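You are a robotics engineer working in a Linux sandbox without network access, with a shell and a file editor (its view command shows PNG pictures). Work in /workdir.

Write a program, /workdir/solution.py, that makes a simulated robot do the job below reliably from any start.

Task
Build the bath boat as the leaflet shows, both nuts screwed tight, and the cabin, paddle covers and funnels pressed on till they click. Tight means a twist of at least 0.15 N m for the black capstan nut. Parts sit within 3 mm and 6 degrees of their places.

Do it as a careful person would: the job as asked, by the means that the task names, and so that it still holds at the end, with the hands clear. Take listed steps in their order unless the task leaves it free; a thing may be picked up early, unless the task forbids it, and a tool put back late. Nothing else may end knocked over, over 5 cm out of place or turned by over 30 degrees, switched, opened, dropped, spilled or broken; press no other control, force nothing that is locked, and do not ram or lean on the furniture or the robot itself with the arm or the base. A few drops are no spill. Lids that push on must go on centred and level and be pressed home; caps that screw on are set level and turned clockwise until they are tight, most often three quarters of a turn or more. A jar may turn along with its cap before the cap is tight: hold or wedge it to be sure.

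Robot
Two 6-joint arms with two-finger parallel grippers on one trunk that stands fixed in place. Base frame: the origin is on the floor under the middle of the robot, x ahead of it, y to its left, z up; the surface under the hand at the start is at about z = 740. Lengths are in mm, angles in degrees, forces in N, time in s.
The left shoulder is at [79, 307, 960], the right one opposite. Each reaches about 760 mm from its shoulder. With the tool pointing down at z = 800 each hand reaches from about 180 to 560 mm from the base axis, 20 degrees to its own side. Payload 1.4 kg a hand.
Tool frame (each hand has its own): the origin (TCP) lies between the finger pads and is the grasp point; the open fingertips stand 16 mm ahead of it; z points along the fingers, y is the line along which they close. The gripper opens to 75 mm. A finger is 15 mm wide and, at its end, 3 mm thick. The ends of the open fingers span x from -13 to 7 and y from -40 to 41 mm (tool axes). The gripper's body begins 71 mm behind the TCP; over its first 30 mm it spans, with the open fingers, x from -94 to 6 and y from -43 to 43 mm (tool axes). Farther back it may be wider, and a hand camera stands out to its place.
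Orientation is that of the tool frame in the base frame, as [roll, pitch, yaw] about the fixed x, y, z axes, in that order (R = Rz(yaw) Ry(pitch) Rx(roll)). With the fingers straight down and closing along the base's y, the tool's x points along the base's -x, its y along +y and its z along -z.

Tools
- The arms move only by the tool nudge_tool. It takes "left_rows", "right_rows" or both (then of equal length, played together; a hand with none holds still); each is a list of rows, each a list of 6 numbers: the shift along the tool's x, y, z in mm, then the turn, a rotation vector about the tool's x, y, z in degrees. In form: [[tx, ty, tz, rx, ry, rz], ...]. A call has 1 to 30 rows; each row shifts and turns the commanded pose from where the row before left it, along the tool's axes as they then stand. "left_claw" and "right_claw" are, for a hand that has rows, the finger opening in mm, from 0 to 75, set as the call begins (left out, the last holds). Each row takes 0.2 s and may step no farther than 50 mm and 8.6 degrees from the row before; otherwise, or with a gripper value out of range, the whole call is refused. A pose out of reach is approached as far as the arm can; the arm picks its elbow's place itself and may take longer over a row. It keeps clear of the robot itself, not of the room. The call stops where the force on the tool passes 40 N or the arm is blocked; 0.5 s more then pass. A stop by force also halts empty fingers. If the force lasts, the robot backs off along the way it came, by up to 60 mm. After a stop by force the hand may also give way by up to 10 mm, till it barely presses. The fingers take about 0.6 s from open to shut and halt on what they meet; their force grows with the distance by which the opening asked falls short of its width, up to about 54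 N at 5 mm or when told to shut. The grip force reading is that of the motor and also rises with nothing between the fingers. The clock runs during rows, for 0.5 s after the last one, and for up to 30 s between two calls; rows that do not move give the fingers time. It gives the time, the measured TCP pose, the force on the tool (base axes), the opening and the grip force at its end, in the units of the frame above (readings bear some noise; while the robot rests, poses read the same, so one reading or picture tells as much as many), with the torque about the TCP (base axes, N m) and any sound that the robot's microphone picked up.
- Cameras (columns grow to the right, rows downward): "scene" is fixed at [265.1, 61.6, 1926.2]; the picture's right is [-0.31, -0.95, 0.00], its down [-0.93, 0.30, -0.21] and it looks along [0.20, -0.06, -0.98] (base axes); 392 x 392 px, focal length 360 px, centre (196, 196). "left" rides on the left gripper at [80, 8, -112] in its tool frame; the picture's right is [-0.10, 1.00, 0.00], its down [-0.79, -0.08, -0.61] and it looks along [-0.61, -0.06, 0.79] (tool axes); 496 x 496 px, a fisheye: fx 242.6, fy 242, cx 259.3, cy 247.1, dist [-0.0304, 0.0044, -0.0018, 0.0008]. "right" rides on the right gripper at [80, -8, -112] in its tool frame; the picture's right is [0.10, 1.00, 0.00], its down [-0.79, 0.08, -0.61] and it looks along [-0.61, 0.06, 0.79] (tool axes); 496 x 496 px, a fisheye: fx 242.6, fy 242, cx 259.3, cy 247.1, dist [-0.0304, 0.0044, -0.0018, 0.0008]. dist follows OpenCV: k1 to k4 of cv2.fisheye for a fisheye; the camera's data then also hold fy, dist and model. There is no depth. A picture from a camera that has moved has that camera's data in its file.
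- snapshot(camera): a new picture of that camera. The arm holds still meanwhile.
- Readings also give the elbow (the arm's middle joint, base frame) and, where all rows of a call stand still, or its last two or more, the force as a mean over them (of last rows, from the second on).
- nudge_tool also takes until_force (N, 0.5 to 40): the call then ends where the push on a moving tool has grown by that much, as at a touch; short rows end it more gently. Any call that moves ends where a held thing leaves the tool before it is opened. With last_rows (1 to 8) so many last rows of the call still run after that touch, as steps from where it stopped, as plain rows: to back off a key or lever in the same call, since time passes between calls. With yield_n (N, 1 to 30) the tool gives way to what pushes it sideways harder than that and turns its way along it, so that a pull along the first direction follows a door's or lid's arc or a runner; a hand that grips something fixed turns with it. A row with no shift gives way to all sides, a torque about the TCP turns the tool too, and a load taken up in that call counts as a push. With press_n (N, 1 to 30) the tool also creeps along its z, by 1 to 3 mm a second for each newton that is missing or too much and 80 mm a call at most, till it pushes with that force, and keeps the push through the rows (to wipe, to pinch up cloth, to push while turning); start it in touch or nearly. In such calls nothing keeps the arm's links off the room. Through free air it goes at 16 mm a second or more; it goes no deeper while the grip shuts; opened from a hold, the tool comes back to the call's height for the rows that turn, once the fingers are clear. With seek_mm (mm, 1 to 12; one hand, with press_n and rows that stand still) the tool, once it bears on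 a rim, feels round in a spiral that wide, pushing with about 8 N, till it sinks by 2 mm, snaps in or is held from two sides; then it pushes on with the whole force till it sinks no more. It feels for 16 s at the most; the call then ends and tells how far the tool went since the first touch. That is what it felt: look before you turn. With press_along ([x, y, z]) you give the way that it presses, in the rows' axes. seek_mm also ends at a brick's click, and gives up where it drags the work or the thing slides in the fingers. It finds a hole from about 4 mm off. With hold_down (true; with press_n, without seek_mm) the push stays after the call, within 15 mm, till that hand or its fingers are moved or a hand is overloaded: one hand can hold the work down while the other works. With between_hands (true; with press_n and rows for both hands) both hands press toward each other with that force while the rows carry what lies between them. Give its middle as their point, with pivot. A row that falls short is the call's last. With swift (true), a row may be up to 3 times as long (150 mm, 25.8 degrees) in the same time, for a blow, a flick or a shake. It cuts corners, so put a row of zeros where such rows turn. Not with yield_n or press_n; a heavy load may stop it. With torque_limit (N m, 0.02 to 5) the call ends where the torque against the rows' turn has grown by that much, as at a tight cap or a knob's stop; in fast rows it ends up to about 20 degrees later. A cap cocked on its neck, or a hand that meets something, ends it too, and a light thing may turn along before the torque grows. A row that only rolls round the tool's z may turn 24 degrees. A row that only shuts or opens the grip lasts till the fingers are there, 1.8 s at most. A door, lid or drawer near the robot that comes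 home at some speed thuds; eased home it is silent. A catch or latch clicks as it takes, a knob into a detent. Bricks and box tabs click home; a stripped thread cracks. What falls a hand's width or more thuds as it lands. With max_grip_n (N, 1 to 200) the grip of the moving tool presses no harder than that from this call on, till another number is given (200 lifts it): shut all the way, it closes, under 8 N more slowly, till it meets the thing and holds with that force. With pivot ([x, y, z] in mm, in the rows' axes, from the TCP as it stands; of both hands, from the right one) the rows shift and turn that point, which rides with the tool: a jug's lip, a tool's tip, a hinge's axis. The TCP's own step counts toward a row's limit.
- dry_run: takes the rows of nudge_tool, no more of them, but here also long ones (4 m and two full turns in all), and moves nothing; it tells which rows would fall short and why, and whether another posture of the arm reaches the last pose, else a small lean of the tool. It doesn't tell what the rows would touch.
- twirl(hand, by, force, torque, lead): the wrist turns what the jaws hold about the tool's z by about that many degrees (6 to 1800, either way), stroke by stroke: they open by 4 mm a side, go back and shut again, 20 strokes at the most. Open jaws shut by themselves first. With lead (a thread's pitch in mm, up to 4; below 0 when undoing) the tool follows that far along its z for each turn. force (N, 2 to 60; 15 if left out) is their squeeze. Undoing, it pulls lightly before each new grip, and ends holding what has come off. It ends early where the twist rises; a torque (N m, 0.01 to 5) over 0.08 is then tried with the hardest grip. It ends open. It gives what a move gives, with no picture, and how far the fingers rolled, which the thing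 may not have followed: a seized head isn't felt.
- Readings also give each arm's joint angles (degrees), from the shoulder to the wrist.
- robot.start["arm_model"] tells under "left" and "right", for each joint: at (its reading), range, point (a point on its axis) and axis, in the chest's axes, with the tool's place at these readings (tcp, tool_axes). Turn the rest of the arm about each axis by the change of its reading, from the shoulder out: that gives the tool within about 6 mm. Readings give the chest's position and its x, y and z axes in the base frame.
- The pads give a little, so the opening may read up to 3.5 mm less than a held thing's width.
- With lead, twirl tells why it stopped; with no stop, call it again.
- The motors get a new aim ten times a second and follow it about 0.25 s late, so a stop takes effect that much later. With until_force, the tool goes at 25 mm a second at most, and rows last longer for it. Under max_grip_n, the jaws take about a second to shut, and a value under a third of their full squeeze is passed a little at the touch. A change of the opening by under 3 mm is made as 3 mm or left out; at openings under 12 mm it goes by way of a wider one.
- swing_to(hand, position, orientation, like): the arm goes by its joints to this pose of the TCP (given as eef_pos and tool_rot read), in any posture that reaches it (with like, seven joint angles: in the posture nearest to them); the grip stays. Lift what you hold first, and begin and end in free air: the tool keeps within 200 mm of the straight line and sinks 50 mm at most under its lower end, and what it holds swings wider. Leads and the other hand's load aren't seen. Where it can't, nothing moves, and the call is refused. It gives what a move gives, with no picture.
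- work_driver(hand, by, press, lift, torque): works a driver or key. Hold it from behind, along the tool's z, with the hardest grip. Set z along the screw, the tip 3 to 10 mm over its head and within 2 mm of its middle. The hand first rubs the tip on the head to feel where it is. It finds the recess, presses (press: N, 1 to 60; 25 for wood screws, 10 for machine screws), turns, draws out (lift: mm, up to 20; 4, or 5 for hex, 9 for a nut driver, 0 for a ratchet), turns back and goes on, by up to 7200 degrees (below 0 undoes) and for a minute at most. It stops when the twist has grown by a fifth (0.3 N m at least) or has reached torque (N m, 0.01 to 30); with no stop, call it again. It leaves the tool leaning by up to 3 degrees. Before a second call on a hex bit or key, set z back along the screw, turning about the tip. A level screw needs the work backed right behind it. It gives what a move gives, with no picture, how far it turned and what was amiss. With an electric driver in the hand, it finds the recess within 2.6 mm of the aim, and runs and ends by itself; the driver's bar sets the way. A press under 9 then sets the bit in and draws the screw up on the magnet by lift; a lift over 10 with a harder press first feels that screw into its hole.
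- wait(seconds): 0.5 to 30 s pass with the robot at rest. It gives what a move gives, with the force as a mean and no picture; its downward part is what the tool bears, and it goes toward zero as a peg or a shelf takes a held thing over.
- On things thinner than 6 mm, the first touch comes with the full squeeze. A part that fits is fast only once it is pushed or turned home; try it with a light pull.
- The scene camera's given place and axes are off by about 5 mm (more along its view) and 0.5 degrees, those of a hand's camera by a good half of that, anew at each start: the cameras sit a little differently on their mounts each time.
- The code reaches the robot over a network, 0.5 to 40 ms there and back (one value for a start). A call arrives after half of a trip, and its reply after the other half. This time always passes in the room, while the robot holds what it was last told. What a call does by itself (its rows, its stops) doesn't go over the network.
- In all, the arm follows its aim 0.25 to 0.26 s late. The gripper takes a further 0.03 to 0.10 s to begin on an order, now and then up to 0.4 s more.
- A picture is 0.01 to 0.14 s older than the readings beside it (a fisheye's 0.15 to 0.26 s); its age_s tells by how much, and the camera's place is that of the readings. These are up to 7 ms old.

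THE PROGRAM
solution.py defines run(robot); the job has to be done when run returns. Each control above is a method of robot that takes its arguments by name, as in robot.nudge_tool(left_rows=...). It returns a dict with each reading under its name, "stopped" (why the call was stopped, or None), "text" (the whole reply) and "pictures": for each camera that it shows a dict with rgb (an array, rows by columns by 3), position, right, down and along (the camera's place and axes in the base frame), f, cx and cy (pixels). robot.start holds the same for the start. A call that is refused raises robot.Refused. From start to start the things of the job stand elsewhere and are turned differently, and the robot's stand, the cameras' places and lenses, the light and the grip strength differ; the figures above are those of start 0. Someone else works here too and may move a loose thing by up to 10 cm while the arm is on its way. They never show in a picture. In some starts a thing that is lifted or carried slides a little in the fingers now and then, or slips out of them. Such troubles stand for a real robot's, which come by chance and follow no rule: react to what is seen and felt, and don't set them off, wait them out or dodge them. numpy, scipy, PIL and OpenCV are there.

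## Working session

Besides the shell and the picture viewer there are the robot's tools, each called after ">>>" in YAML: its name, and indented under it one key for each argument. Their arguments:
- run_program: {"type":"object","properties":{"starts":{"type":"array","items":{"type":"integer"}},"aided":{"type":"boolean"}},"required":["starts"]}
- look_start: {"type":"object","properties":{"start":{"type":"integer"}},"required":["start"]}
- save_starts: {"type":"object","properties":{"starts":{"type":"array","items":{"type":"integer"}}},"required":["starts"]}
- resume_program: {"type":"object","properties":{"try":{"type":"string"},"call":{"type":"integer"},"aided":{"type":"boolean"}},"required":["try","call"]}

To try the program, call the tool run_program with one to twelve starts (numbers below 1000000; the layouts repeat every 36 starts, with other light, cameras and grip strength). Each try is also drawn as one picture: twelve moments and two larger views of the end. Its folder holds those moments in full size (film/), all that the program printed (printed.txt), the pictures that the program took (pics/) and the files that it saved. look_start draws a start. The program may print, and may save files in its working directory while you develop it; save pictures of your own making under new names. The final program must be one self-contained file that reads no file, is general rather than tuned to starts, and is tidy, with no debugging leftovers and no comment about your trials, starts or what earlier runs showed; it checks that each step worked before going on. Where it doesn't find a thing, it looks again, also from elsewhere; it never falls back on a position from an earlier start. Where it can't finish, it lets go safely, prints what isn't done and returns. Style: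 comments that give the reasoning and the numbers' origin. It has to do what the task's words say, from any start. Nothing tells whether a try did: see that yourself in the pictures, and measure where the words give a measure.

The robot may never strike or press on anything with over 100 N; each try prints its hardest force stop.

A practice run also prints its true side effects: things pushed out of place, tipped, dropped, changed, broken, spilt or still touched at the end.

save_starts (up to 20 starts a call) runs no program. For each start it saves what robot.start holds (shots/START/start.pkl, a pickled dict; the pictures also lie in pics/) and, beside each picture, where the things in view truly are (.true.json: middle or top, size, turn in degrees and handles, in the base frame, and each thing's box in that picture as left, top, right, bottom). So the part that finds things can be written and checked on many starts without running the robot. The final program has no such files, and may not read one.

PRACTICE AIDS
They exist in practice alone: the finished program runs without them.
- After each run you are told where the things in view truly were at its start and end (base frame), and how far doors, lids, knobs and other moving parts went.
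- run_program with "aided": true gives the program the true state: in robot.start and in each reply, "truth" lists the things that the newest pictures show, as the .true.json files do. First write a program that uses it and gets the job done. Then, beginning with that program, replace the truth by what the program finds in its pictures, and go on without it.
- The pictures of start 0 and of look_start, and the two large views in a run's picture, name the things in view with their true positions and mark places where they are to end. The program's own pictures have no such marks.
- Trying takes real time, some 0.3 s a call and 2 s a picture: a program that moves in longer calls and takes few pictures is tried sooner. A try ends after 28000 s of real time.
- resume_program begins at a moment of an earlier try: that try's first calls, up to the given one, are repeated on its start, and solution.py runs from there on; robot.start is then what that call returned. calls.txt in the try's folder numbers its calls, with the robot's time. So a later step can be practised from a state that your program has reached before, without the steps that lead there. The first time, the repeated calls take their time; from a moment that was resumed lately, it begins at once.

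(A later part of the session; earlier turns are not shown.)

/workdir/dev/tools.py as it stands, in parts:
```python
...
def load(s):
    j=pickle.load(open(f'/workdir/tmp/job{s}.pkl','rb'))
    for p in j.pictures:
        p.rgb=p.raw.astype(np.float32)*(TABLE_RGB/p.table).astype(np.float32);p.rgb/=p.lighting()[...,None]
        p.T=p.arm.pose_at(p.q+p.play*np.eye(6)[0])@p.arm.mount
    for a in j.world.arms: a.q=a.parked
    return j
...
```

>>> run_program:
  starts: [52,37,38,39,42,43,45,46,47,48,50,51]
  aided: true

```text
start 52: the program ran to its end; ended at 2627 s after 1301 calls; force stops 0; side effects: none; picture: runs/032_start52/film.png
truly, at the start (base frame, mm): blue boat hull middle [514.0, 126.0, 770.0], turned 101.0 degrees; steel ballast bar middle [433.0, 82.0, 750.0], turned 165.0 degrees; orange paddle wheels middle [674.0, -136.0, 774.0], turned -80.0 degrees; yellow rudder middle [634.0, -250.0, 749.0], turned -113.0 degrees; brown boat deck middle [627.0, 147.0, 751.0], turned -79.0 degrees; teal cabin roof middle [613.0, 445.0, 748.0], turned 34.0 degrees; cream wheelhouse middle [503.0, -113.0, 754.0], turned -147.0 degrees; white mast middle [713.0, -214.0, 787.0], turned -80.0 degrees; life ring middle [377.0, 324.0, 745.0], turned 24.0 degrees; black capstan nut middle [347.0, 104.0, 749.0], turned -35.0 degrees; black capstan nut middle [338.0, -7.0, 749.0], turned 55.0 degrees; red paddle cover middle [383.0, 499.0, 749.0], turned -22.0 degrees; green paddle cover middle [303.0, 448.0, 749.0], turned -172.0 degrees; white boat cabin middle [505.0, -357.0, 760.0], turned 165.0 degrees; yellow boat funnel middle [701.0, -26.0, 751.0], turned 48.0 degrees; yellow boat funnel middle [616.0, -63.0, 751.0], turned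 -48.0 degrees
truly, at the end (base frame, mm): blue boat hull middle [445.0, -106.0, 770.0], turned 118.0 degrees; orange paddle wheels middle [440.0, -100.0, 771.0], turned -61.0 degrees; yellow rudder middle [515.0, -236.0, 769.0], turned 118.0 degrees; brown boat deck middle [436.0, -90.0, 791.0], turned 118.0 degrees; teal cabin roof middle [439.0, -95.0, 828.0], turned 118.0 degrees; cream wheelhouse middle [424.0, -67.0, 839.0], turned -152.0 degrees; white mast middle [644.0, -272.0, 787.0], turned -71.0 degrees; life ring middle [391.0, 134.0, 745.0], turned 25.0 degrees; black capstan nut middle [402.0, -26.0, 795.0], turned 179.0 degrees; black capstan nut middle [478.0, -166.0, 795.0], turned -115.0 degrees; red paddle cover middle [404.0, -118.0, 795.0], turned 118.0 degrees; green paddle cover middle [476.0, -80.0, 795.0], turned 119.0 degrees; white boat cabin middle [438.0, -96.0, 812.0], turned 118.0 degrees; yellow boat funnel middle [439.0, -97.0, 846.0], turned 142.0 degrees; yellow boat funnel middle [453.0, -122.0, 846.0], turned 107.0 degrees; wooden parts holder middle [606.0, -237.0, 758.0], turned -71.0 degrees
0:63 1:103 2:152 3:186 4:397 5:448 6:566 7:736 8:830 9:895 10:960 11:1010 12:1100 13:1201 14:1282 TooLong()
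failed []

start 37: the program ran to its end; ended at 1892 s after 914 calls; force stops 0; side effects: none; picture: runs/032_start37/film.png
truly, at the start (base frame, mm): blue boat hull middle [385.0, 164.0, 770.0], turned -86.0 degrees; steel ballast bar middle [221.0, 7.0, 750.0], turned -146.0 degrees; orange paddle wheels middle [476.0, -129.0, 774.0], turned -81.0 degrees; yellow rudder middle [221.0, -74.0, 745.0], turned -158.0 degrees; brown boat deck middle [530.0, 158.0, 751.0], turned -86.0 degrees; teal cabin roof middle [467.0, 406.0, 748.0], turned 114.0 degrees; cream wheelhouse middle [687.0, -92.0, 754.0], turned 116.0 degrees; white mast middle [514.0, -208.0, 787.0], turned -81.0 degrees; life ring middle [251.0, 345.0, 745.0], turned -79.0 degrees; black capstan nut middle [554.0, 525.0, 749.0], turned -124.0 degrees; black capstan nut middle [188.0, 395.0, 749.0], turned 22.0 degrees; red paddle cover middle [361.0, 496.0, 749.0], turned 116.0 degrees; green paddle cover middle [216.0, 157.0, 749.0], turned 54.0 degrees; white boat cabin middle [357.0, -137.0, 766.0], turned -115.0 degrees; yellow boat funnel middle [518.0, -326.0, 751.0], turned 51.0 degrees; yellow boat funnel middle [353.0, -259.0, 751.0], turned 41.0 degrees
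truly, at the end (base frame, mm): blue boat hull middle [387.0, 16.0, 770.0], turned -94.0 degrees; orange paddle wheels middle [387.0, 9.0, 771.0], turned -95.0 degrees; yellow rudder middle [398.0, 164.0, 769.0], turned 86.0 degrees; brown boat deck middle [386.0, -1.0, 791.0], turned -94.0 degrees; teal cabin roof middle [387.0, 4.0, 828.0], turned -94.0 degrees; cream wheelhouse middle [385.0, -28.0, 839.0], turned 175.0 degrees; white mast middle [378.0, -113.0, 825.0], turned 135.0 degrees; life ring middle [396.0, 126.0, 791.0], turned -93.0 degrees; black capstan nut middle [392.0, 85.0, 795.0], turned 179.0 degrees; black capstan nut middle [380.0, -74.0, 795.0], turned 84.0 degrees; red paddle cover middle [427.0, 6.0, 795.0], turned -94.0 degrees; green paddle cover middle [346.0, 12.0, 795.0], turned -95.0 degrees; white boat cabin middle [387.0, 5.0, 812.0], turned -95.0 degrees; yellow boat funnel middle [387.0, 7.0, 846.0], turned -76.0 degrees; yellow boat funnel middle [389.0, 35.0, 846.0], turned 77.0 degrees; wooden parts holder middle [482.0, -168.0, 758.0], turned -81.0 degrees
0:62 1:97 2:152 3:178 4:237 5:266 6:373 7:497 8:536 9:600 10:668 11:694 12:756 13:818 14:847 15:880 16:911 17:914
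failed []

start 38: the program ran to its end; ended at 2101 s after 1088 calls; force stops 0; side effects: none; picture: runs/032_start38/film.png
truly, at the start (base frame, mm): blue boat hull middle [298.0, 32.0, 770.0], turned 83.0 degrees; steel ballast bar middle [295.0, -239.0, 750.0], turned 156.0 degrees; orange paddle wheels middle [403.0, -301.0, 774.0], turned -93.0 degrees; yellow rudder middle [465.0, -172.0, 745.0], turned -102.0 degrees; brown boat deck middle [502.0, 30.0, 751.0], turned 85.0 degrees; teal cabin roof middle [226.0, 281.0, 748.0], turned -69.0 degrees; cream wheelhouse middle [646.0, -349.0, 754.0], turned -90.0 degrees; white mast middle [424.0, -386.0, 787.0], turned -93.0 degrees; life ring middle [233.0, 451.0, 745.0], turned 153.0 degrees; black capstan nut middle [410.0, 78.0, 749.0], turned -145.0 degrees; black capstan nut middle [207.0, 375.0, 749.0], turned 167.0 degrees; red paddle cover middle [509.0, 277.0, 749.0], turned 116.0 degrees; green paddle cover middle [400.0, 362.0, 749.0], turned 101.0 degrees; white boat cabin middle [262.0, -391.0, 760.0], turned 108.0 degrees; yellow boat funnel middle [335.0, -496.0, 751.0], turned 49.0 degrees; yellow boat funnel middle [399.0, -131.0, 751.0], turned -143.0 degrees
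truly, at the end (base frame, mm): blue boat hull middle [389.0, -9.0, 770.0], turned 92.0 degrees; orange paddle wheels middle [388.0, -2.0, 771.0], turned -87.0 degrees; yellow rudder middle [394.0, -158.0, 769.0], turned 92.0 degrees; brown boat deck middle [388.0, 8.0, 791.0], turned 92.0 degrees; teal cabin roof middle [388.0, 4.0, 828.0], turned 94.0 degrees; cream wheelhouse middle [386.0, 36.0, 839.0], turned 4.0 degrees; white mast middle [384.0, 121.0, 825.0], turned -40.0 degrees; life ring middle [394.0, -119.0, 791.0], turned -24.0 degrees; black capstan nut middle [391.0, -78.0, 795.0], turned -177.0 degrees; black capstan nut middle [386.0, 82.0, 795.0], turned -117.0 degrees; red paddle cover middle [348.0, -3.0, 795.0], turned 92.0 degrees; green paddle cover middle [429.0, 0.0, 795.0], turned 93.0 degrees; white boat cabin middle [388.0, 2.0, 812.0], turned 92.0 degrees; yellow boat funnel middle [388.0, 0.0, 846.0], turned 73.0 degrees; yellow boat funnel middle [389.0, -28.0, 846.0], turned -68.0 degrees; wooden parts holder middle [401.0, -341.0, 758.0], turned -92.0 degrees
0:62 1:118 2:179 3:209 4:342 5:371 6:490 7:616 8:717 9:759 10:805 11:862 12:935 13:995 14:1025 15:1057 16:1086 17:1088
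failed []

start 39: the program ran to its end; ended at 2364 s after 1259 calls; force stops 0; side effects: none; picture: runs/032_start39/film.png
truly, at the start (base frame, mm): blue boat hull middle [354.0, 108.0, 770.0], turned 70.0 degrees; steel ballast bar middle [230.0, 187.0, 750.0], turned 8.0 degrees; orange paddle wheels middle [465.0, -198.0, 774.0], turned -93.0 degrees; yellow rudder middle [427.0, -119.0, 745.0], turned 162.0 degrees; brown boat deck middle [537.0, 83.0, 751.0], turned 97.0 degrees; teal cabin roof middle [433.0, 497.0, 748.0], turned 68.0 degrees; cream wheelhouse middle [625.0, -173.0, 754.0], turned 136.0 degrees; white mast middle [486.0, -283.0, 787.0], turned -93.0 degrees; life ring middle [404.0, 390.0, 745.0], turned -100.0 degrees; black capstan nut middle [339.0, 363.0, 749.0], turned 19.0 degrees; black capstan nut middle [261.0, 359.0, 749.0], turned -20.0 degrees; red paddle cover middle [273.0, 559.0, 749.0], turned -87.0 degrees; green paddle cover middle [511.0, 311.0, 749.0], turned 161.0 degrees; white boat cabin middle [308.0, -134.0, 760.0], turned 158.0 degrees; yellow boat funnel middle [539.0, -368.0, 751.0], turned -164.0 degrees; yellow boat funnel middle [573.0, -276.0, 751.0], turned 64.0 degrees
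truly, at the end (base frame, mm): blue boat hull middle [407.0, 9.0, 770.0], turned 96.0 degrees; orange paddle wheels middle [407.0, 16.0, 771.0], turned -84.0 degrees; yellow rudder middle [421.0, -139.0, 769.0], turned 95.0 degrees; brown boat deck middle [405.0, 27.0, 791.0], turned 96.0 degrees; teal cabin roof middle [405.0, 22.0, 828.0], turned 97.0 degrees; cream wheelhouse middle [402.0, 54.0, 839.0], turned -83.0 degrees; white mast middle [394.0, 138.0, 825.0], turned 12.0 degrees; life ring middle [419.0, -101.0, 791.0], turned -83.0 degrees; black capstan nut middle [413.0, -59.0, 795.0], turned 164.0 degrees; black capstan nut middle [398.0, 100.0, 795.0], turned 40.0 degrees; red paddle cover middle [365.0, 13.0, 795.0], turned 96.0 degrees; green paddle cover middle [446.0, 21.0, 795.0], turned 96.0 degrees; white boat cabin middle [405.0, 21.0, 812.0], turned 96.0 degrees; yellow boat funnel middle [409.0, -9.0, 846.0], turned -73.0 degrees; yellow boat funnel middle [406.0, 19.0, 846.0], turned 98.0 degrees; wooden parts holder middle [463.0, -237.0, 758.0], turned -93.0 degrees
0:62 1:100 2:156 3:187 4:369 5:453 6:571 7:695 8:817 9:867 10:1022 11:1050 12:1095 13:1167 14:1195 15:1222 16:1257 17:1259
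failed []

start 42: the program ran to its end; ended at 2042 s after 1045 calls; force stops 0; side effects: none; picture: runs/032_start42/film.png
truly, at the start (base frame, mm): blue boat hull middle [487.0, 49.0, 770.0], turned -93.0 degrees; steel ballast bar middle [674.0, -222.0, 750.0], turned -14.0 degrees; orange paddle wheels middle [524.0, -250.0, 774.0], turned -93.0 degrees; yellow rudder middle [658.0, -90.0, 745.0], turned 107.0 degrees; brown boat deck middle [582.0, 38.0, 751.0], turned -92.0 degrees; teal cabin roof middle [469.0, 496.0, 748.0], turned 76.0 degrees; cream wheelhouse middle [442.0, -151.0, 754.0], turned -95.0 degrees; white mast middle [545.0, -336.0, 787.0], turned -93.0 degrees; life ring middle [344.0, 515.0, 745.0], turned -20.0 degrees; black capstan nut middle [386.0, 350.0, 749.0], turned 173.0 degrees; black capstan nut middle [546.0, 286.0, 749.0], turned -14.0 degrees; red paddle cover middle [314.0, 439.0, 749.0], turned 64.0 degrees; green paddle cover middle [361.0, 156.0, 749.0], turned -50.0 degrees; white boat cabin middle [409.0, -333.0, 760.0], turned 94.0 degrees; yellow boat funnel middle [363.0, -243.0, 751.0], turned 158.0 degrees; yellow boat funnel middle [368.0, -165.0, 751.0], turned -91.0 degrees
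truly, at the end (base frame, mm): blue boat hull middle [396.0, 7.0, 770.0], turned -85.0 degrees; orange paddle wheels middle [397.0, 0.0, 771.0], turned -85.0 degrees; yellow rudder middle [383.0, 155.0, 769.0], turned 95.0 degrees; brown boat deck middle [397.0, -11.0, 791.0], turned -85.0 degrees; teal cabin roof middle [396.0, -5.0, 828.0], turned -85.0 degrees; cream wheelhouse middle [399.0, -36.0, 839.0], turned 6.0 degrees; white mast middle [407.0, -122.0, 825.0], turned -68.0 degrees; life ring middle [386.0, 115.0, 791.0], turned 36.0 degrees; black capstan nut middle [404.0, -84.0, 795.0], turned 99.0 degrees; black capstan nut middle [390.0, 75.0, 795.0], turned -49.0 degrees; red paddle cover middle [437.0, 3.0, 795.0], turned -85.0 degrees; green paddle cover middle [355.0, -4.0, 795.0], turned -84.0 degrees; white boat cabin middle [396.0, -5.0, 812.0], turned -84.0 degrees; yellow boat funnel middle [396.0, -3.0, 846.0], turned -75.0 degrees; yellow boat funnel middle [393.0, 25.0, 846.0], turned 82.0 degrees; wooden parts holder middle [521.0, -290.0, 758.0], turned -93.0 degrees
0:62 1:97 2:165 3:191 4:230 5:261 6:403 7:557 8:635 9:709 10:781 11:809 12:894 13:955 14:987 15:1016 16:1042 17:1045
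failed []

start 43: the program ran to its end; ended at 1955 s after 1013 calls; force stops 0; side effects: none; picture: runs/032_start43/film.png
truly, at the start (base frame, mm): blue boat hull middle [478.0, 74.0, 770.0], turned -94.0 degrees; steel ballast bar middle [371.0, 19.0, 750.0], turned -149.0 degrees; orange paddle wheels middle [531.0, -217.0, 774.0], turned -89.0 degrees; yellow rudder middle [308.0, 51.0, 745.0], turned -160.0 degrees; brown boat deck middle [599.0, 1.0, 751.0], turned 101.0 degrees; teal cabin roof middle [611.0, 332.0, 748.0], turned -176.0 degrees; cream wheelhouse middle [719.0, -247.0, 754.0], turned -95.0 degrees; white mast middle [558.0, -300.0, 787.0], turned -89.0 degrees; life ring middle [418.0, 585.0, 745.0], turned 66.0 degrees; black capstan nut middle [397.0, 193.0, 749.0], turned 40.0 degrees; black capstan nut middle [330.0, 167.0, 749.0], turned 136.0 degrees; red paddle cover middle [399.0, 468.0, 749.0], turned 136.0 degrees; green paddle cover middle [314.0, 246.0, 749.0], turned 78.0 degrees; white boat cabin middle [349.0, -190.0, 760.0], turned 154.0 degrees; yellow boat funnel middle [394.0, -336.0, 751.0], turned -146.0 degrees; yellow boat funnel middle [401.0, -46.0, 751.0], turned -100.0 degrees
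truly, at the end (base frame, mm): blue boat hull middle [402.0, -4.0, 770.0], turned -82.0 degrees; orange paddle wheels middle [402.0, -12.0, 771.0], turned -82.0 degrees; yellow rudder middle [381.0, 142.0, 769.0], turned 98.0 degrees; brown boat deck middle [404.0, -21.0, 791.0], turned -82.0 degrees; teal cabin roof middle [403.0, -16.0, 828.0], turned -84.0 degrees; cream wheelhouse middle [407.0, -47.0, 839.0], turned 7.0 degrees; white mast middle [419.0, -132.0, 825.0], turned -71.0 degrees; life ring middle [388.0, 105.0, 791.0], turned -176.0 degrees; black capstan nut middle [415.0, -95.0, 795.0], turned -66.0 degrees; black capstan nut middle [393.0, 64.0, 795.0], turned 70.0 degrees; red paddle cover middle [443.0, -6.0, 795.0], turned -83.0 degrees; green paddle cover middle [362.0, -17.0, 795.0], turned -82.0 degrees; white boat cabin middle [403.0, -15.0, 812.0], turned -82.0 degrees; yellow boat funnel middle [403.0, -13.0, 846.0], turned -72.0 degrees; yellow boat funnel middle [399.0, 15.0, 846.0], turned 67.0 degrees; wooden parts holder middle [532.0, -257.0, 758.0], turned -89.0 degrees
0:62 1:119 2:169 3:197 4:230 5:281 6:387 7:515 8:613 9:669 10:767 11:835 12:878 13:916 14:947 15:979 16:1010 17:1013
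failed []

start 45: the program ran to its end; ended at 1995 s after 977 calls; force stops 0; side effects: none; picture: runs/032_start45/film.png
truly, at the start (base frame, mm): blue boat hull middle [424.0, -6.0, 770.0], turned -95.0 degrees; steel ballast bar middle [331.0, -336.0, 750.0], turned -90.0 degrees; orange paddle wheels middle [487.0, -306.0, 774.0], turned -93.0 degrees; yellow rudder middle [414.0, -216.0, 745.0], turned 83.0 degrees; brown boat deck middle [540.0, 34.0, 751.0], turned -92.0 degrees; teal cabin roof middle [598.0, 373.0, 748.0], turned 95.0 degrees; cream wheelhouse middle [401.0, -283.0, 754.0], turned -102.0 degrees; white mast middle [508.0, -391.0, 787.0], turned -93.0 degrees; life ring middle [292.0, -42.0, 745.0], turned 168.0 degrees; black capstan nut middle [351.0, 125.0, 749.0], turned -66.0 degrees; black capstan nut middle [316.0, 332.0, 749.0], turned 11.0 degrees; red paddle cover middle [376.0, 458.0, 749.0], turned 145.0 degrees; green paddle cover middle [296.0, 187.0, 749.0], turned -87.0 degrees; white boat cabin middle [236.0, -236.0, 760.0], turned -71.0 degrees; yellow boat funnel middle [296.0, -148.0, 751.0], turned -62.0 degrees; yellow boat funnel middle [393.0, -432.0, 751.0], turned 2.0 degrees
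truly, at the end (base frame, mm): blue boat hull middle [443.0, -6.0, 770.0], turned -88.0 degrees; orange paddle wheels middle [443.0, -13.0, 771.0], turned -87.0 degrees; yellow rudder middle [437.0, 143.0, 769.0], turned 92.0 degrees; brown boat deck middle [443.0, -23.0, 791.0], turned -88.0 degrees; teal cabin roof middle [443.0, -18.0, 828.0], turned -87.0 degrees; cream wheelhouse middle [445.0, -49.0, 839.0], turned 2.0 degrees; white mast middle [447.0, -135.0, 825.0], turned 111.0 degrees; life ring middle [438.0, 104.0, 791.0], turned -69.0 degrees; black capstan nut middle [440.0, 63.0, 795.0], turned 101.0 degrees; black capstan nut middle [446.0, -97.0, 795.0], turned -83.0 degrees; red paddle cover middle [483.0, -11.0, 795.0], turned -88.0 degrees; green paddle cover middle [402.0, -14.0, 795.0], turned -88.0 degrees; white boat cabin middle [443.0, -17.0, 812.0], turned -88.0 degrees; yellow boat funnel middle [441.0, 13.0, 846.0], turned 72.0 degrees; yellow boat funnel middle [443.0, -15.0, 846.0], turned -78.0 degrees; wooden parts holder middle [483.0, -344.0, 758.0], turned -94.0 degrees
0:63 1:63 2:121 3:151 4:197 5:226 6:336 7:456 8:554 9:646 10:705 11:750 12:810 13:884 14:917 15:947 16:975 17:977
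failed []

start 46: the program ran to its end; ended at 2470 s after 1206 calls; force stops 0; side effects: none; picture: runs/032_start46/film.png
truly, at the start (base frame, mm): blue boat hull middle [358.0, -65.0, 770.0], turned -88.0 degrees; steel ballast bar middle [237.0, -60.0, 750.0], turned -67.0 degrees; orange paddle wheels middle [427.0, -385.0, 774.0], turned -81.0 degrees; yellow rudder middle [185.0, -308.0, 745.0], turned 85.0 degrees; brown boat deck middle [493.0, -23.0, 751.0], turned -96.0 degrees; teal cabin roof middle [298.0, 278.0, 748.0], turned -129.0 degrees; cream wheelhouse middle [249.0, -343.0, 754.0], turned 75.0 degrees; white mast middle [465.0, -464.0, 787.0], turned -81.0 degrees; life ring middle [383.0, 381.0, 745.0], turned 144.0 degrees; black capstan nut middle [348.0, 179.0, 749.0], turned -90.0 degrees; black capstan nut middle [291.0, 376.0, 749.0], turned 117.0 degrees; red paddle cover middle [245.0, 46.0, 749.0], turned -26.0 degrees; green paddle cover middle [417.0, 295.0, 749.0], turned -101.0 degrees; white boat cabin middle [270.0, -461.0, 760.0], turned -81.0 degrees; yellow boat funnel middle [327.0, -286.0, 751.0], turned 123.0 degrees; yellow boat funnel middle [458.0, -303.0, 751.0], turned -105.0 degrees
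truly, at the end (base frame, mm): blue boat hull middle [385.0, 2.0, 770.0], turned -92.0 degrees; orange paddle wheels middle [384.0, -5.0, 771.0], turned -91.0 degrees; yellow rudder middle [390.0, 151.0, 769.0], turned 88.0 degrees; brown boat deck middle [384.0, -16.0, 791.0], turned -92.0 degrees; teal cabin roof middle [385.0, -11.0, 828.0], turned -91.0 degrees; cream wheelhouse middle [385.0, -43.0, 839.0], turned -1.0 degrees; white mast middle [381.0, -127.0, 825.0], turned -20.0 degrees; life ring middle [387.0, 112.0, 791.0], turned -126.0 degrees; black capstan nut middle [387.0, 71.0, 795.0], turned 95.0 degrees; black capstan nut middle [382.0, -89.0, 795.0], turned 170.0 degrees; red paddle cover middle [425.0, -7.0, 795.0], turned -92.0 degrees; green paddle cover middle [343.0, -5.0, 795.0], turned -91.0 degrees; white boat cabin middle [384.0, -10.0, 812.0], turned -92.0 degrees; yellow boat funnel middle [263.0, -346.0, 751.0], turned -151.0 degrees; yellow boat funnel middle [385.0, 20.0, 846.0], turned -64.0 degrees; wooden parts holder middle [425.0, -422.0, 758.0], turned -81.0 degrees
0:63 1:82 2:133 3:164 4:195 5:226 6:350 7:462 8:565 9:622 10:678 11:730 12:781 13:1068 14:1134 15:1168 16:1204 17:1206
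failed ['second funnel']

start 47: the program ran to its end; ended at 2050 s after 1044 calls; force stops 0; side effects: none; picture: runs/032_start47/film.png
truly, at the start (base frame, mm): blue boat hull middle [452.0, -116.0, 770.0], turned 45.0 degrees; steel ballast bar middle [248.0, -315.0, 750.0], turned 82.0 degrees; orange paddle wheels middle [482.0, -364.0, 774.0], turned -133.0 degrees; yellow rudder middle [364.0, -579.0, 745.0], turned -165.0 degrees; brown boat deck middle [642.0, -118.0, 751.0], turned -98.0 degrees; teal cabin roof middle [610.0, 163.0, 748.0], turned 122.0 degrees; cream wheelhouse middle [635.0, -430.0, 754.0], turned 144.0 degrees; white mast middle [442.0, -442.0, 787.0], turned -133.0 degrees; life ring middle [446.0, 313.0, 745.0], turned -162.0 degrees; black capstan nut middle [493.0, 197.0, 749.0], turned 153.0 degrees; black capstan nut middle [526.0, 295.0, 749.0], turned 80.0 degrees; red paddle cover middle [751.0, 139.0, 749.0], turned 82.0 degrees; green paddle cover middle [567.0, 363.0, 749.0], turned 126.0 degrees; white boat cabin middle [323.0, -419.0, 760.0], turned -108.0 degrees; yellow boat funnel middle [475.0, -585.0, 751.0], turned 124.0 degrees; yellow boat funnel middle [323.0, -320.0, 751.0], turned -174.0 degrees
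truly, at the end (base frame, mm): blue boat hull middle [393.0, 0.0, 770.0], turned 86.0 degrees; orange paddle wheels middle [394.0, 6.0, 771.0], turned -94.0 degrees; yellow rudder middle [382.0, -149.0, 769.0], turned 86.0 degrees; brown boat deck middle [394.0, 17.0, 791.0], turned 86.0 degrees; teal cabin roof middle [395.0, 12.0, 828.0], turned 85.0 degrees; cream wheelhouse middle [398.0, 44.0, 839.0], turned -95.0 degrees; white mast middle [403.0, 129.0, 825.0], turned 162.0 degrees; life ring middle [386.0, -110.0, 791.0], turned 53.0 degrees; black capstan nut middle [388.0, -69.0, 795.0], turned 106.0 degrees; black capstan nut middle [400.0, 90.0, 795.0], turned 31.0 degrees; red paddle cover middle [353.0, 10.0, 795.0], turned 84.0 degrees; green paddle cover middle [434.0, 4.0, 795.0], turned 86.0 degrees; white boat cabin middle [394.0, 11.0, 812.0], turned 86.0 degrees; yellow boat funnel middle [392.0, -19.0, 846.0], turned 65.0 degrees; yellow boat funnel middle [394.0, 9.0, 846.0], turned 63.0 degrees; wooden parts holder middle [455.0, -393.0, 758.0], turned -133.0 degrees
0:62 1:82 2:145 3:173 4:264 5:317 6:425 7:572 8:662 9:705 10:760 11:792 12:870 13:943 14:982 15:1013 16:1042 17:1044
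failed []

start 48: the program ran to its end; ended at 2017 s after 1069 calls; force stops 0; side effects: none; picture: runs/032_start48/film.png
truly, at the start (base frame, mm): blue boat hull middle [408.0, 145.0, 770.0], turned -88.0 degrees; steel ballast bar middle [340.0, -166.0, 750.0], turned -92.0 degrees; orange paddle wheels middle [537.0, -156.0, 774.0], turned -60.0 degrees; yellow rudder middle [433.0, -250.0, 745.0], turned 112.0 degrees; brown boat deck middle [520.0, 151.0, 751.0], turned -93.0 degrees; teal cabin roof middle [253.0, 220.0, 748.0], turned -72.0 degrees; cream wheelhouse middle [287.0, -275.0, 754.0], turned -131.0 degrees; white mast middle [601.0, -216.0, 787.0], turned -60.0 degrees; life ring middle [532.0, 379.0, 745.0], turned 157.0 degrees; black capstan nut middle [386.0, 509.0, 749.0], turned 160.0 degrees; black capstan nut middle [269.0, 443.0, 749.0], turned 117.0 degrees; red paddle cover middle [221.0, 570.0, 749.0], turned 110.0 degrees; green paddle cover middle [270.0, 368.0, 749.0], turned -105.0 degrees; white boat cabin middle [261.0, 66.0, 760.0], turned -111.0 degrees; yellow boat funnel middle [538.0, -39.0, 751.0], turned -139.0 degrees; yellow boat funnel middle [341.0, -77.0, 751.0], turned -135.0 degrees
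truly, at the end (base frame, mm): blue boat hull middle [412.0, 1.0, 770.0], turned -81.0 degrees; orange paddle wheels middle [411.0, -6.0, 771.0], turned -80.0 degrees; yellow rudder middle [387.0, 147.0, 769.0], turned 99.0 degrees; brown boat deck middle [414.0, -17.0, 791.0], turned -81.0 degrees; teal cabin roof middle [413.0, -12.0, 828.0], turned -82.0 degrees; cream wheelhouse middle [417.0, -43.0, 839.0], turned -81.0 degrees; white mast middle [432.0, -127.0, 825.0], turned 98.0 degrees; life ring middle [395.0, 110.0, 791.0], turned -66.0 degrees; black capstan nut middle [401.0, 69.0, 795.0], turned 67.0 degrees; black capstan nut middle [426.0, -89.0, 795.0], turned 2.0 degrees; red paddle cover middle [453.0, 0.0, 795.0], turned -81.0 degrees; green paddle cover middle [372.0, -13.0, 795.0], turned -81.0 degrees; white boat cabin middle [413.0, -11.0, 812.0], turned -81.0 degrees; yellow boat funnel middle [413.0, -9.0, 846.0], turned -90.0 degrees; yellow boat funnel middle [408.0, 19.0, 846.0], turned 68.0 degrees; wooden parts holder middle [556.0, -190.0, 758.0], turned -60.0 degrees
0:63 1:81 2:134 3:162 4:298 5:329 6:442 7:562 8:659 9:719 10:790 11:827 12:869 13:932 14:996 15:1033 16:1067 17:1069
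failed []

start 50: the program ran to its end; ended at 2194 s after 1301 calls; force stops 0; side effects: boat red box is still touched; picture: runs/032_start50/film.png
truly, at the start (base frame, mm): blue boat hull middle [387.0, -62.0, 770.0], turned -94.0 degrees; steel ballast bar middle [372.0, -325.0, 750.0], turned -150.0 degrees; orange paddle wheels middle [510.0, -315.0, 774.0], turned -86.0 degrees; yellow rudder middle [299.0, -299.0, 745.0], turned 115.0 degrees; brown boat deck middle [501.0, -68.0, 751.0], turned -91.0 degrees; teal cabin roof middle [550.0, 289.0, 748.0], turned 175.0 degrees; cream wheelhouse middle [316.0, -546.0, 754.0], turned -9.0 degrees; white mast middle [540.0, -397.0, 787.0], turned -86.0 degrees; life ring middle [290.0, -27.0, 745.0], turned -155.0 degrees; black capstan nut middle [710.0, 188.0, 749.0], turned 169.0 degrees; black capstan nut middle [350.0, 296.0, 749.0], turned 129.0 degrees; red paddle cover middle [490.0, 186.0, 749.0], turned -71.0 degrees; green paddle cover middle [362.0, 174.0, 749.0], turned -104.0 degrees; white boat cabin middle [471.0, -556.0, 760.0], turned -69.0 degrees; yellow boat funnel middle [271.0, -236.0, 751.0], turned -82.0 degrees; yellow boat funnel middle [386.0, -407.0, 751.0], turned 153.0 degrees
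truly, at the end (base frame, mm): blue boat hull middle [419.0, -18.0, 770.0], turned -92.0 degrees; orange paddle wheels middle [419.0, -25.0, 771.0], turned -92.0 degrees; yellow rudder middle [423.0, 131.0, 769.0], turned 89.0 degrees; brown boat deck middle [418.0, -34.0, 791.0], turned -92.0 degrees; teal cabin roof middle [550.0, 289.0, 748.0], turned 175.0 degrees; white mast middle [541.0, -398.0, 787.0], turned -86.0 degrees; life ring middle [290.0, -27.0, 745.0], turned -155.0 degrees; black capstan nut middle [421.0, 51.0, 795.0], turned 104.0 degrees; black capstan nut middle [417.0, -109.0, 795.0], turned -97.0 degrees; red paddle cover middle [459.0, -25.0, 796.0], turned -92.0 degrees; green paddle cover middle [378.0, -23.0, 795.0], turned -92.0 degrees; white boat cabin middle [418.0, -28.0, 812.0], turned -92.0 degrees; yellow boat funnel middle [271.0, -236.0, 751.0], turned -82.0 degrees; yellow boat funnel middle [386.0, -407.0, 751.0], turned 153.0 degrees; bath boat leaflet middle [748.0, -152.0, 873.0], turned -88.0 degrees; wooden parts holder middle [513.0, -355.0, 758.0], turned -86.0 degrees
0:62 1:80 2:109 3:143 4:435 5:470 6:583 7:720 8:782 9:1281 TooLong()
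failed []

start 51: the program ran to its end; ended at 2341 s after 1203 calls; force stops 0; side effects: none; picture: runs/032_start51/film.png
truly, at the start (base frame, mm): blue boat hull middle [501.0, 54.0, 770.0], turned -98.0 degrees; steel ballast bar middle [365.0, -208.0, 750.0], turned 37.0 degrees; orange paddle wheels middle [504.0, -298.0, 774.0], turned -85.0 degrees; yellow rudder middle [636.0, -355.0, 745.0], turned 38.0 degrees; brown boat deck middle [587.0, -40.0, 751.0], turned -100.0 degrees; teal cabin roof middle [473.0, 462.0, 748.0], turned 113.0 degrees; cream wheelhouse middle [363.0, -472.0, 754.0], turned -121.0 degrees; white mast middle [536.0, -380.0, 787.0], turned -85.0 degrees; life ring middle [402.0, 204.0, 745.0], turned 99.0 degrees; black capstan nut middle [679.0, 218.0, 749.0], turned -113.0 degrees; black capstan nut middle [384.0, 140.0, 749.0], turned 96.0 degrees; red paddle cover middle [433.0, 294.0, 749.0], turned 148.0 degrees; green paddle cover middle [325.0, 70.0, 749.0], turned -168.0 degrees; white boat cabin middle [413.0, 56.0, 760.0], turned -98.0 degrees; yellow boat funnel middle [405.0, -68.0, 751.0], turned -174.0 degrees; yellow boat funnel middle [375.0, -126.0, 751.0], turned 98.0 degrees
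truly, at the end (base frame, mm): blue boat hull middle [389.0, -25.0, 770.0], turned -110.0 degrees; orange paddle wheels middle [386.0, -31.0, 771.0], turned -109.0 degrees; yellow rudder middle [439.0, 116.0, 769.0], turned 69.0 degrees; brown boat deck middle [383.0, -42.0, 791.0], turned -110.0 degrees; teal cabin roof middle [384.0, -37.0, 828.0], turned -111.0 degrees; cream wheelhouse middle [372.0, -67.0, 839.0], turned -21.0 degrees; white mast middle [345.0, -147.0, 825.0], turned -45.0 degrees; life ring middle [425.0, 79.0, 791.0], turned -102.0 degrees; black capstan nut middle [412.0, 40.0, 795.0], turned 152.0 degrees; black capstan nut middle [359.0, -111.0, 795.0], turned 59.0 degrees; red paddle cover middle [424.0, -46.0, 795.0], turned -110.0 degrees; green paddle cover middle [348.0, -18.0, 795.0], turned -110.0 degrees; white boat cabin middle [385.0, -36.0, 812.0], turned -110.0 degrees; yellow boat funnel middle [385.0, -34.0, 846.0], turned -111.0 degrees; yellow boat funnel middle [395.0, -8.0, 846.0], turned -99.0 degrees; wooden parts holder middle [507.0, -337.0, 758.0], turned -86.0 degrees
0:62 1:166 2:264 3:296 4:335 5:366 6:475 7:613 8:689 9:788 10:949 11:978 12:1042 13:1103 14:1138 15:1171 16:1201 17:1203
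failed []
```

```bash
cd /workdir; cat > dev/sb <<'EOF'
#!/bin/bash
for d in /workdir/runs/$1_start*; do echo -n "${d##*start}: "; awk '/^==/{st=$2} /SETBACK/{sub(/ *SETBACK /,"");gsub(/the |ballast |does |; .*|stopped in row [0-9]+ /,"");print st" "$0}' $d/log.txt | uniq -c | awk '{n=$1;$1="";printf "%s%s;", (n>1?" "n"x":""), substr($0,1,60)}'; echo; done
EOF
chmod +x dev/sb; dev/sb 032
```

```text
37:  2 arm fell short; 4 arm fell short;
38:  4 bar not go on; 8 (right hand): held thing left tool; 11 (left hand): held thing left tool;
39:  4 bar not go on; 2x 8 cabin is not where it was; 2x 8 (left hand): held thing left tool; 10 red cover not go on;
42:  7 a finger has come down on top of second nut; 12 first funnel not click;
43:  11 roof is not where it was;
45:  8 (right hand): held thing left tool; 9 (left hand): held thing left tool; 9 something is in way of green cover;
46:  8 (right hand): held thing left tool; 9 something is in way of green cover; 13 second funnel is not where it was; 5x 13 second funnel is nowhere to be seen; 13 second funnel is not where it was; 3x 13 second funnel is nowhere to be seen; 2x 14 wheelhouse is not where it was;
47:  7 a finger has come down on top of second nut;
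48:  4 bar not go on; 14 (right hand): held thing left tool; 14 wheelhouse is not where it was;
50:  4 bar not sit right; 4 bar not go on; 4 bar is not where it was; 4 bar not go on; 9 green cover not go on; 4x 9 something is in way of green cover; 3x 9 green cover not go on;
51:  1 (left hand): held thing left tool; 1 second funnel is not where it was; 9 a finger has come down on top of green cover; 10 red cover not go on;
52:  4 bar not go on; 4 something is in way of bar; 9 green cover is not where it was; 12 first funnel not click; 14 wheelhouse is not where it was;
```

```bash
cd /workdir && dev/lg 032_46 13 "see|hover|down" | cut -c1-150 | uniq | head -24; dev/lg 032_46 14 "see|hover|down" | cut -c1-150 | uniq | head -14; dev/lg 032_46 0 "see" | grep -i "funnel\|wheelh" | cut -c1-200;  grep -h "pick\|put" runs/032_start46/log.txt | head -42 | awk '{printf "%s ", $0} END{print ""}' | sed -E 's/ lean[^c]*c(ost [0-9.]+ c)?all//g;s/ +/ /g' | cut -c1-1800
```

```text
== 13 second funnel call 781
 pick second funnel right at [338 -279] lean 0 w 21.2 skew 0 cost 7.3 call 781
 SETBACK the second funnel is not where it was
 find second funnel call 788
 sightings second funnel [(0.87, 276, -333, 750), (0.18, 483, 156, 749)]
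 sightings second funnel []
 sightings second funnel [(0.18, 483, 156, 750)]
 sightings second funnel []
 sightings second funnel [(0.17, 407, 202, 750)]
 sightings second funnel [(0.08, 379, 136, 795)]
 sightings second funnel []
 sightings second funnel [(0.17, 427, 128, 749), (0.17, 401, 210, 750)]
 sightings second funnel [(0.34, 409, 76, 806), (0.07, 380, 134, 795)]
 sightings second funnel []
 sightings second funnel [(0.18, 421, 132, 749), (0.17, 401, 209, 750)]
 sightings second funnel [(0.07, 380, 134, 795)]
 sightings second funnel []
 sightings second funnel [(0.18, 421, 132, 749), (0.17, 401, 209, 750)]
 sightings second funnel [(0.07, 380, 134, 795)]
 sightings second funnel []
 sightings second funnel [(0.18, 421, 132, 749), (0.17, 401, 209, 750)]
 sightings second funnel [(0.07, 380, 134, 795)]
 sightings second funnel []
 sightings second funnel [(0.27, 421, 132, 749), (0.17, 401, 209, 750)]
== 14 wheelhouse call 1068
 pick wheelhouse right at [262 -338] lean 20 w 31 skew 0 cost 3.9 call 1068
 SETBACK the wheelhouse is not where it was
 find wheelhouse call 1073
 sightings wheelhouse [(0.84, 250, -347, 754), (0.03, 147, -481, 753)]
 found at [251 -348 755] up [0 1 0.1] call 1077
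 pick wheelhouse right at [251 -348] lean 23 w 31 skew 0 cost 10.4 call 1077
 held: span 30.2 pinch [-4.2 0.3 11.2] planned [0 -0 8] turned [0.2 -1.6 -1.1]
 put wheelhouse at [352 -292] lean 25 call 1087
 pick wheelhouse right at [351 -292] lean 10 w 31 skew 0 cost 0.5 call 1095
 SETBACK the wheelhouse is not where it was
 find wheelhouse call 1100
 sightings wheelhouse [(0.77, 352, -290, 754), (0.01, 197, -461, 753)]
 found at [352 -291 755] up [0 1 0.1] call 1104
 sightings first funnel [(0.92, 470, -295, 750), (0.76, 337, -279, 750), (0.37, 184, -300, 752)]
 sightings wheelhouse [(0.74, 261, -338, 753), (0.03, 331, 337, 753), (0.02, 630, -392, 754), (0.01, 178, -465
 pick hull left at [365. -57.] 63 put hull at [388. 17.] 73 pick rudder right at [ 196. -304.] 82 put rudder at [ 280. -184.] 96 pick rudder right at [ 281. -184.] 104 pick wheels right at [ 441. -376.] 133 pick ballast bar left at [243. -55.] 164 pick deck right at [499. -12.] 195 pick first nut left at [349. 187.] 226 pick second nut left at [289. 382.] 350 pick cabin right at [ 285. -456.] 462 put cabin at [ 472. -184.] 475 pick cabin right at [ 473. -183.] 484 put cabin at [ 496. -124.] 494 pick cabin right at [ 496. -125.] 505 pick cabin right at [ 485. -132.] 524 pick green cover left at [417. 304.] 565 pick red cover right at [249. 51.] 622 pick roof left at [298. 285.] 678 put roof at [388. 296.] 688 pick roof left at [387. 295.] 697 pick first funnel right at [ 471. -294.] 730 pick second funnel right at [ 338. -279.] 781 pick second funnel left at [409. 77.] 966 pick wheelhouse right at [ 262. -338.] 1068 pick wheelhouse right at [ 251. -348.] 1077 put wheelhouse at [ 352. -292.] 1087 pick wheelhouse right at [ 351. -292.] 1095 pick wheelhouse right at [ 352. -291.] 1104 pick life ring left at [380.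 390.] 1134 pick mast right at [ 481. -456.] 1168 
```

```bash
cd /workdir/dev && export OMP_NUM_THREADS=1 && cat cl.py | head -20; cat > mv.py <<'EOF'
# python3 mv.py RUN [names]: when things truly moved while not held
from tools import *
run=sys.argv[1];last={}
with open(f'/workdir/runs/{run}/calls.pkl','rb') as f:
    for i in range(9999):
        try: c=pickle.load(f)
        except EOFError: break
        for t in c[2].get('truth') or []:
            if not any(n in t['name'] for n in sys.argv[2:]): continue
            L=last.setdefault(t['name'],[]);p=np.r_[t['centre'],t['tilt']/10]
            k=[l for l in L if np.abs(l[0]-p).max()<3]
            if k: k[0][2]=i
            else: L.append([p,i,i])
for n,L in last.items(): print(n,[(p.astype(int).tolist(),a,b) for p,a,b in L if p[2]<775 or len(L)<8])
EOF
python3 mv.py 032_start46 funnel wheelhouse; python3 mv.py 032_start52 mast holder wheelhouse
```

```text
# python3 cl.py RUN a b [names]: calls with pose, force, truth
from tools import *
run,a,b=sys.argv[1],int(sys.argv[2]),int(sys.argv[3]);side=None
with open(f'/workdir/runs/{run}/calls.pkl','rb') as f:
    for i in range(b+1):
        n,kw,r=pickle.load(f)
        side=kw.get('hand') or kw.get('camera') or ('left' if 'left_rows' in kw else 'right')
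        if i<a: continue
        if n=='snapshot':
            print(i,'snap',' '.join(f"{k} {t['centre']} y{t['yaw']:.0f} t{t['tilt']}" for k in sys.argv[4:] for t in r.get('truth',[]) if k in t['name']))
        else: print(i,n[:5],side[0],len(kw.get(side+'_rows',[])),r[side+'_eef_pos'],r[side+'_tool_rot'],'F',r.get(side+'_mean force',r[side+'_force']),'w',r[side+'_grip_width'],r['stopped'] or '',r.get('heard') or '')
cream wheelhouse [([249, -343, 754, 0], 0, 91), ([245, -351, 760, 5], 92, 92), ([237, -353, 755, 8], 93, 1081), ([232, -357, 755, 8], 1082, 1084), ([232, -352, 755, 8], 1085, 1085), ([340, -300, 762, 8], 1090, 1090), ([341, -299, 756, 8], 1091, 1112)]
yellow boat funnel [([327, -286, 751, 9], 0, 100), ([458, -303, 751, 9], 0, 737), ([280, -326, 751, 9], 101, 101), ([265, -340, 751, 9], 102, 1081), ([461, -305, 751, 9], 738, 738), ([257, -340, 757, 10], 1082, 1084), ([263, -346, 751, 9], 1085, 1206)]
cream wheelhouse [([503, -113, 754, 0], 0, 697), ([507, -116, 754, 0], 698, 699), ([510, -117, 754, 0], 700, 704), ([514, -120, 754, 0], 705, 709), ([517, -122, 754, 0], 710, 711), ([522, -126, 754, 0], 712, 1244), ([525, -123, 755, 0], 1245, 1245), ([423, -316, 772, 0], 1248, 1249), ([419, -315, 755, 0], 1250, 1261)]
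white mast [([713, -214, 787, 0], 0, 1108), ([651, -268, 787, 0], 1109, 1124), ([644, -272, 787, 0], 1125, 1301)]
wooden parts holder [([681, -174, 758, 0], 23, 1108), ([618, -228, 758, 0], 1109, 1121), ([606, -237, 758, 0], 1125, 1266)]
```

```bash
cd /workdir/dev && export OMP_NUM_THREADS=1 && python3 cl.py 032_start46 83 102 wheelhouse rudder 2>&1 | cut -c1-150; ./lg 032_46 2 "see|hover|down" | head -5 | cut -c1-150; python3 cl.py 032_start52 1101 1111 holder  2>&1 | cut -c1-150;  ./lg 032_52 13 "see|hover|down" | head -9 | cut -c1-150
```

```text
83 nudge l 23 [294.2, 347.6, 1049.3] [179.7, 13.2, -168.5] F [1.17, 0.14, 0.68] w 13.8  
84 nudge r 16 [229.9, -298.1, 816.1] [-178.7, -30.7, -150.1] F [0.21, -0.19, 0.9] w 55.0  
85 snap wheelhouse [249.0, -343.0, 754.0] y75 t0 rudder [185.0, -308.0, 745.0] y85 t82
86 nudge r 5 [214.4, -305.9, 789.0] [-179.0, -31.7, -149.3] F [0.35, 1.67, 4.55] w 54.9  
87 nudge r 3 [214.5, -306.0, 789.0] [-179.0, -31.7, -149.3] F [-0.03, 1.0, 4.09] w 55.0  
88 nudge r 3 [214.5, -306.0, 789.0] [-179.0, -31.7, -149.3] F [0.02, 0.48, 3.54] w 55.0  
89 nudge r 3 [214.5, -306.1, 789.0] [-179.0, -31.7, -149.3] F [0.1, 0.72, 3.43] w 55.0  
90 nudge r 3 [214.5, -306.1, 789.0] [-179.0, -31.7, -149.3] F [-0.02, 0.74, 3.21] w 55.0  
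91 snap wheelhouse [248.0, -343.0, 755.0] y76 t3 rudder [185.0, -308.0, 745.0] y85 t82
92 nudge r 4 [207.1, -312.4, 769.2] [-178.8, -31.4, -150.4] F [-0.13, 0.68, 1.04] w 55.0  
93 nudge r 3 [209.6, -311.0, 767.1] [-178.5, -31.0, -149.9] F [-0.7, -0.48, 0.46] w 55.0  
94 nudge r 2 [209.9, -310.8, 767.0] [-178.5, -31.0, -149.9] F [-0.48, -0.23, 0.55] w 29.3  
95 nudge r 8 [209.6, -311.1, 801.2] [-178.5, -30.9, -149.7] F [-0.26, -0.1, -0.69] w 29.3  
96 snap wheelhouse [237.0, -353.0, 755.0] y94 t87 rudder [183.0, -313.0, 781.0] y93 t87
97 nudge r 27 [287.0, -211.1, 788.3] [-173.2, -23.4, 143.7] F [0.22, 0.39, 0.93] w 29.3  
98 snap wheelhouse [237.0, -353.0, 755.0] y94 t87 rudder [273.0, -191.0, 768.0] y30 t71
99 nudge r 6 [290.4, -212.1, 769.0] [-172.0, -38.1, 142.8] F [-1.87, -0.02, 0.36] w 29.3  
100 nudge r 5 [290.5, -211.8, 763.5] [-171.9, -38.4, 142.4] F [-1.87, -0.18, 1.46] w 29.3  
101 nudge r 2 [290.4, -212.1, 763.7] [-171.8, -38.4, 142.4] F [-1.24, -0.05, 0.6] w 39.4  
102 nudge r 8 [315.2, -226.2, 802.9] [-171.5, -38.8, 141.7] F [0.36, 0.46, -0.92] w 39.4  
== 2 rudder call 82
 pick rudder right at [196 -304] lean 27 w 27 skew 36 cost 19.0 call 82
 held: span 29.3 pinch [1.6 -0.8 13.8] planned [0 0 11] turned [-13.2 4.9 23.7]
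 put rudder at [280 -184] lean 23 call 96
 pick rudder right at [281 -184] lean 32 w 27 skew 0 cost 7.2 call 104
1101 nudge r 27 [665.9, -48.5, 820.8] [134.5, -3.1, 112.6] F [-0.9, -0.35, 0.9] w 39.7  
1102 snap holder [681.0, -175.0, 758.0] y-80 t0
1103 nudge r 6 [682.3, -40.0, 785.5] [135.4, -3.0, 113.0] F [-3.92, -1.87, 0.95] w 39.7  
1104 snap holder [681.0, -175.0, 758.0] y-80 t0
1105 nudge r 2 [682.0, -39.4, 784.8] [135.5, -3.0, 113.1] F [-2.42, -0.98, 0.61] w 0.0  
1106 nudge r 4 [696.6, -32.4, 776.2] [134.9, -3.3, 113.5] F [-4.39, -1.67, 0.98] w 0.0  
1107 nudge r 3 [696.1, -32.2, 775.3] [134.8, -3.4, 113.5] F [1.11, 0.21, 1.71] w 0.0  
1108 nudge r 6 [695.2, -32.4, 771.9] [135.1, -3.1, 113.5] F [0.29, -0.23, 7.09] w 0.0  
1109 nudge r 22 [606.0, -105.7, 764.5] [136.1, -2.9, 113.7] F [2.0, -0.1, -1.0] w 0.0  
1110 nudge r 7 [608.1, -105.0, 812.6] [136.1, -2.9, 113.7] F [0.02, -0.16, -1.14] w 0.0  
1111 nudge r 30 [559.6, -103.8, 879.0] [-159.9, -0.2, -83.2] F [-0.3, 0.0, -0.5] w 75.0  
== 13 second funnel call 1100
 drag second funnel [702 -20 750] 132 right touch [-0 12 23] lean 45 way [-84 -71 0] call 1100
 find second funnel call 1110
 sightings second funnel [(0.77, 704, -19, 750), (0.09, 430, -176, 750)]
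 found at [704 -19 750] up [0 1 0] call 1116
 drag second funnel [704 -19 750] 130 right touch [-0 12 23] lean 45 way [-84 -71 0] call 1116
 find second funnel call 1126
 sightings second funnel [(0.78, 706, -17, 750), (0.1, 439, -181, 750)]
 found at [707 -17 750] up [0 1 0] call 1132
```

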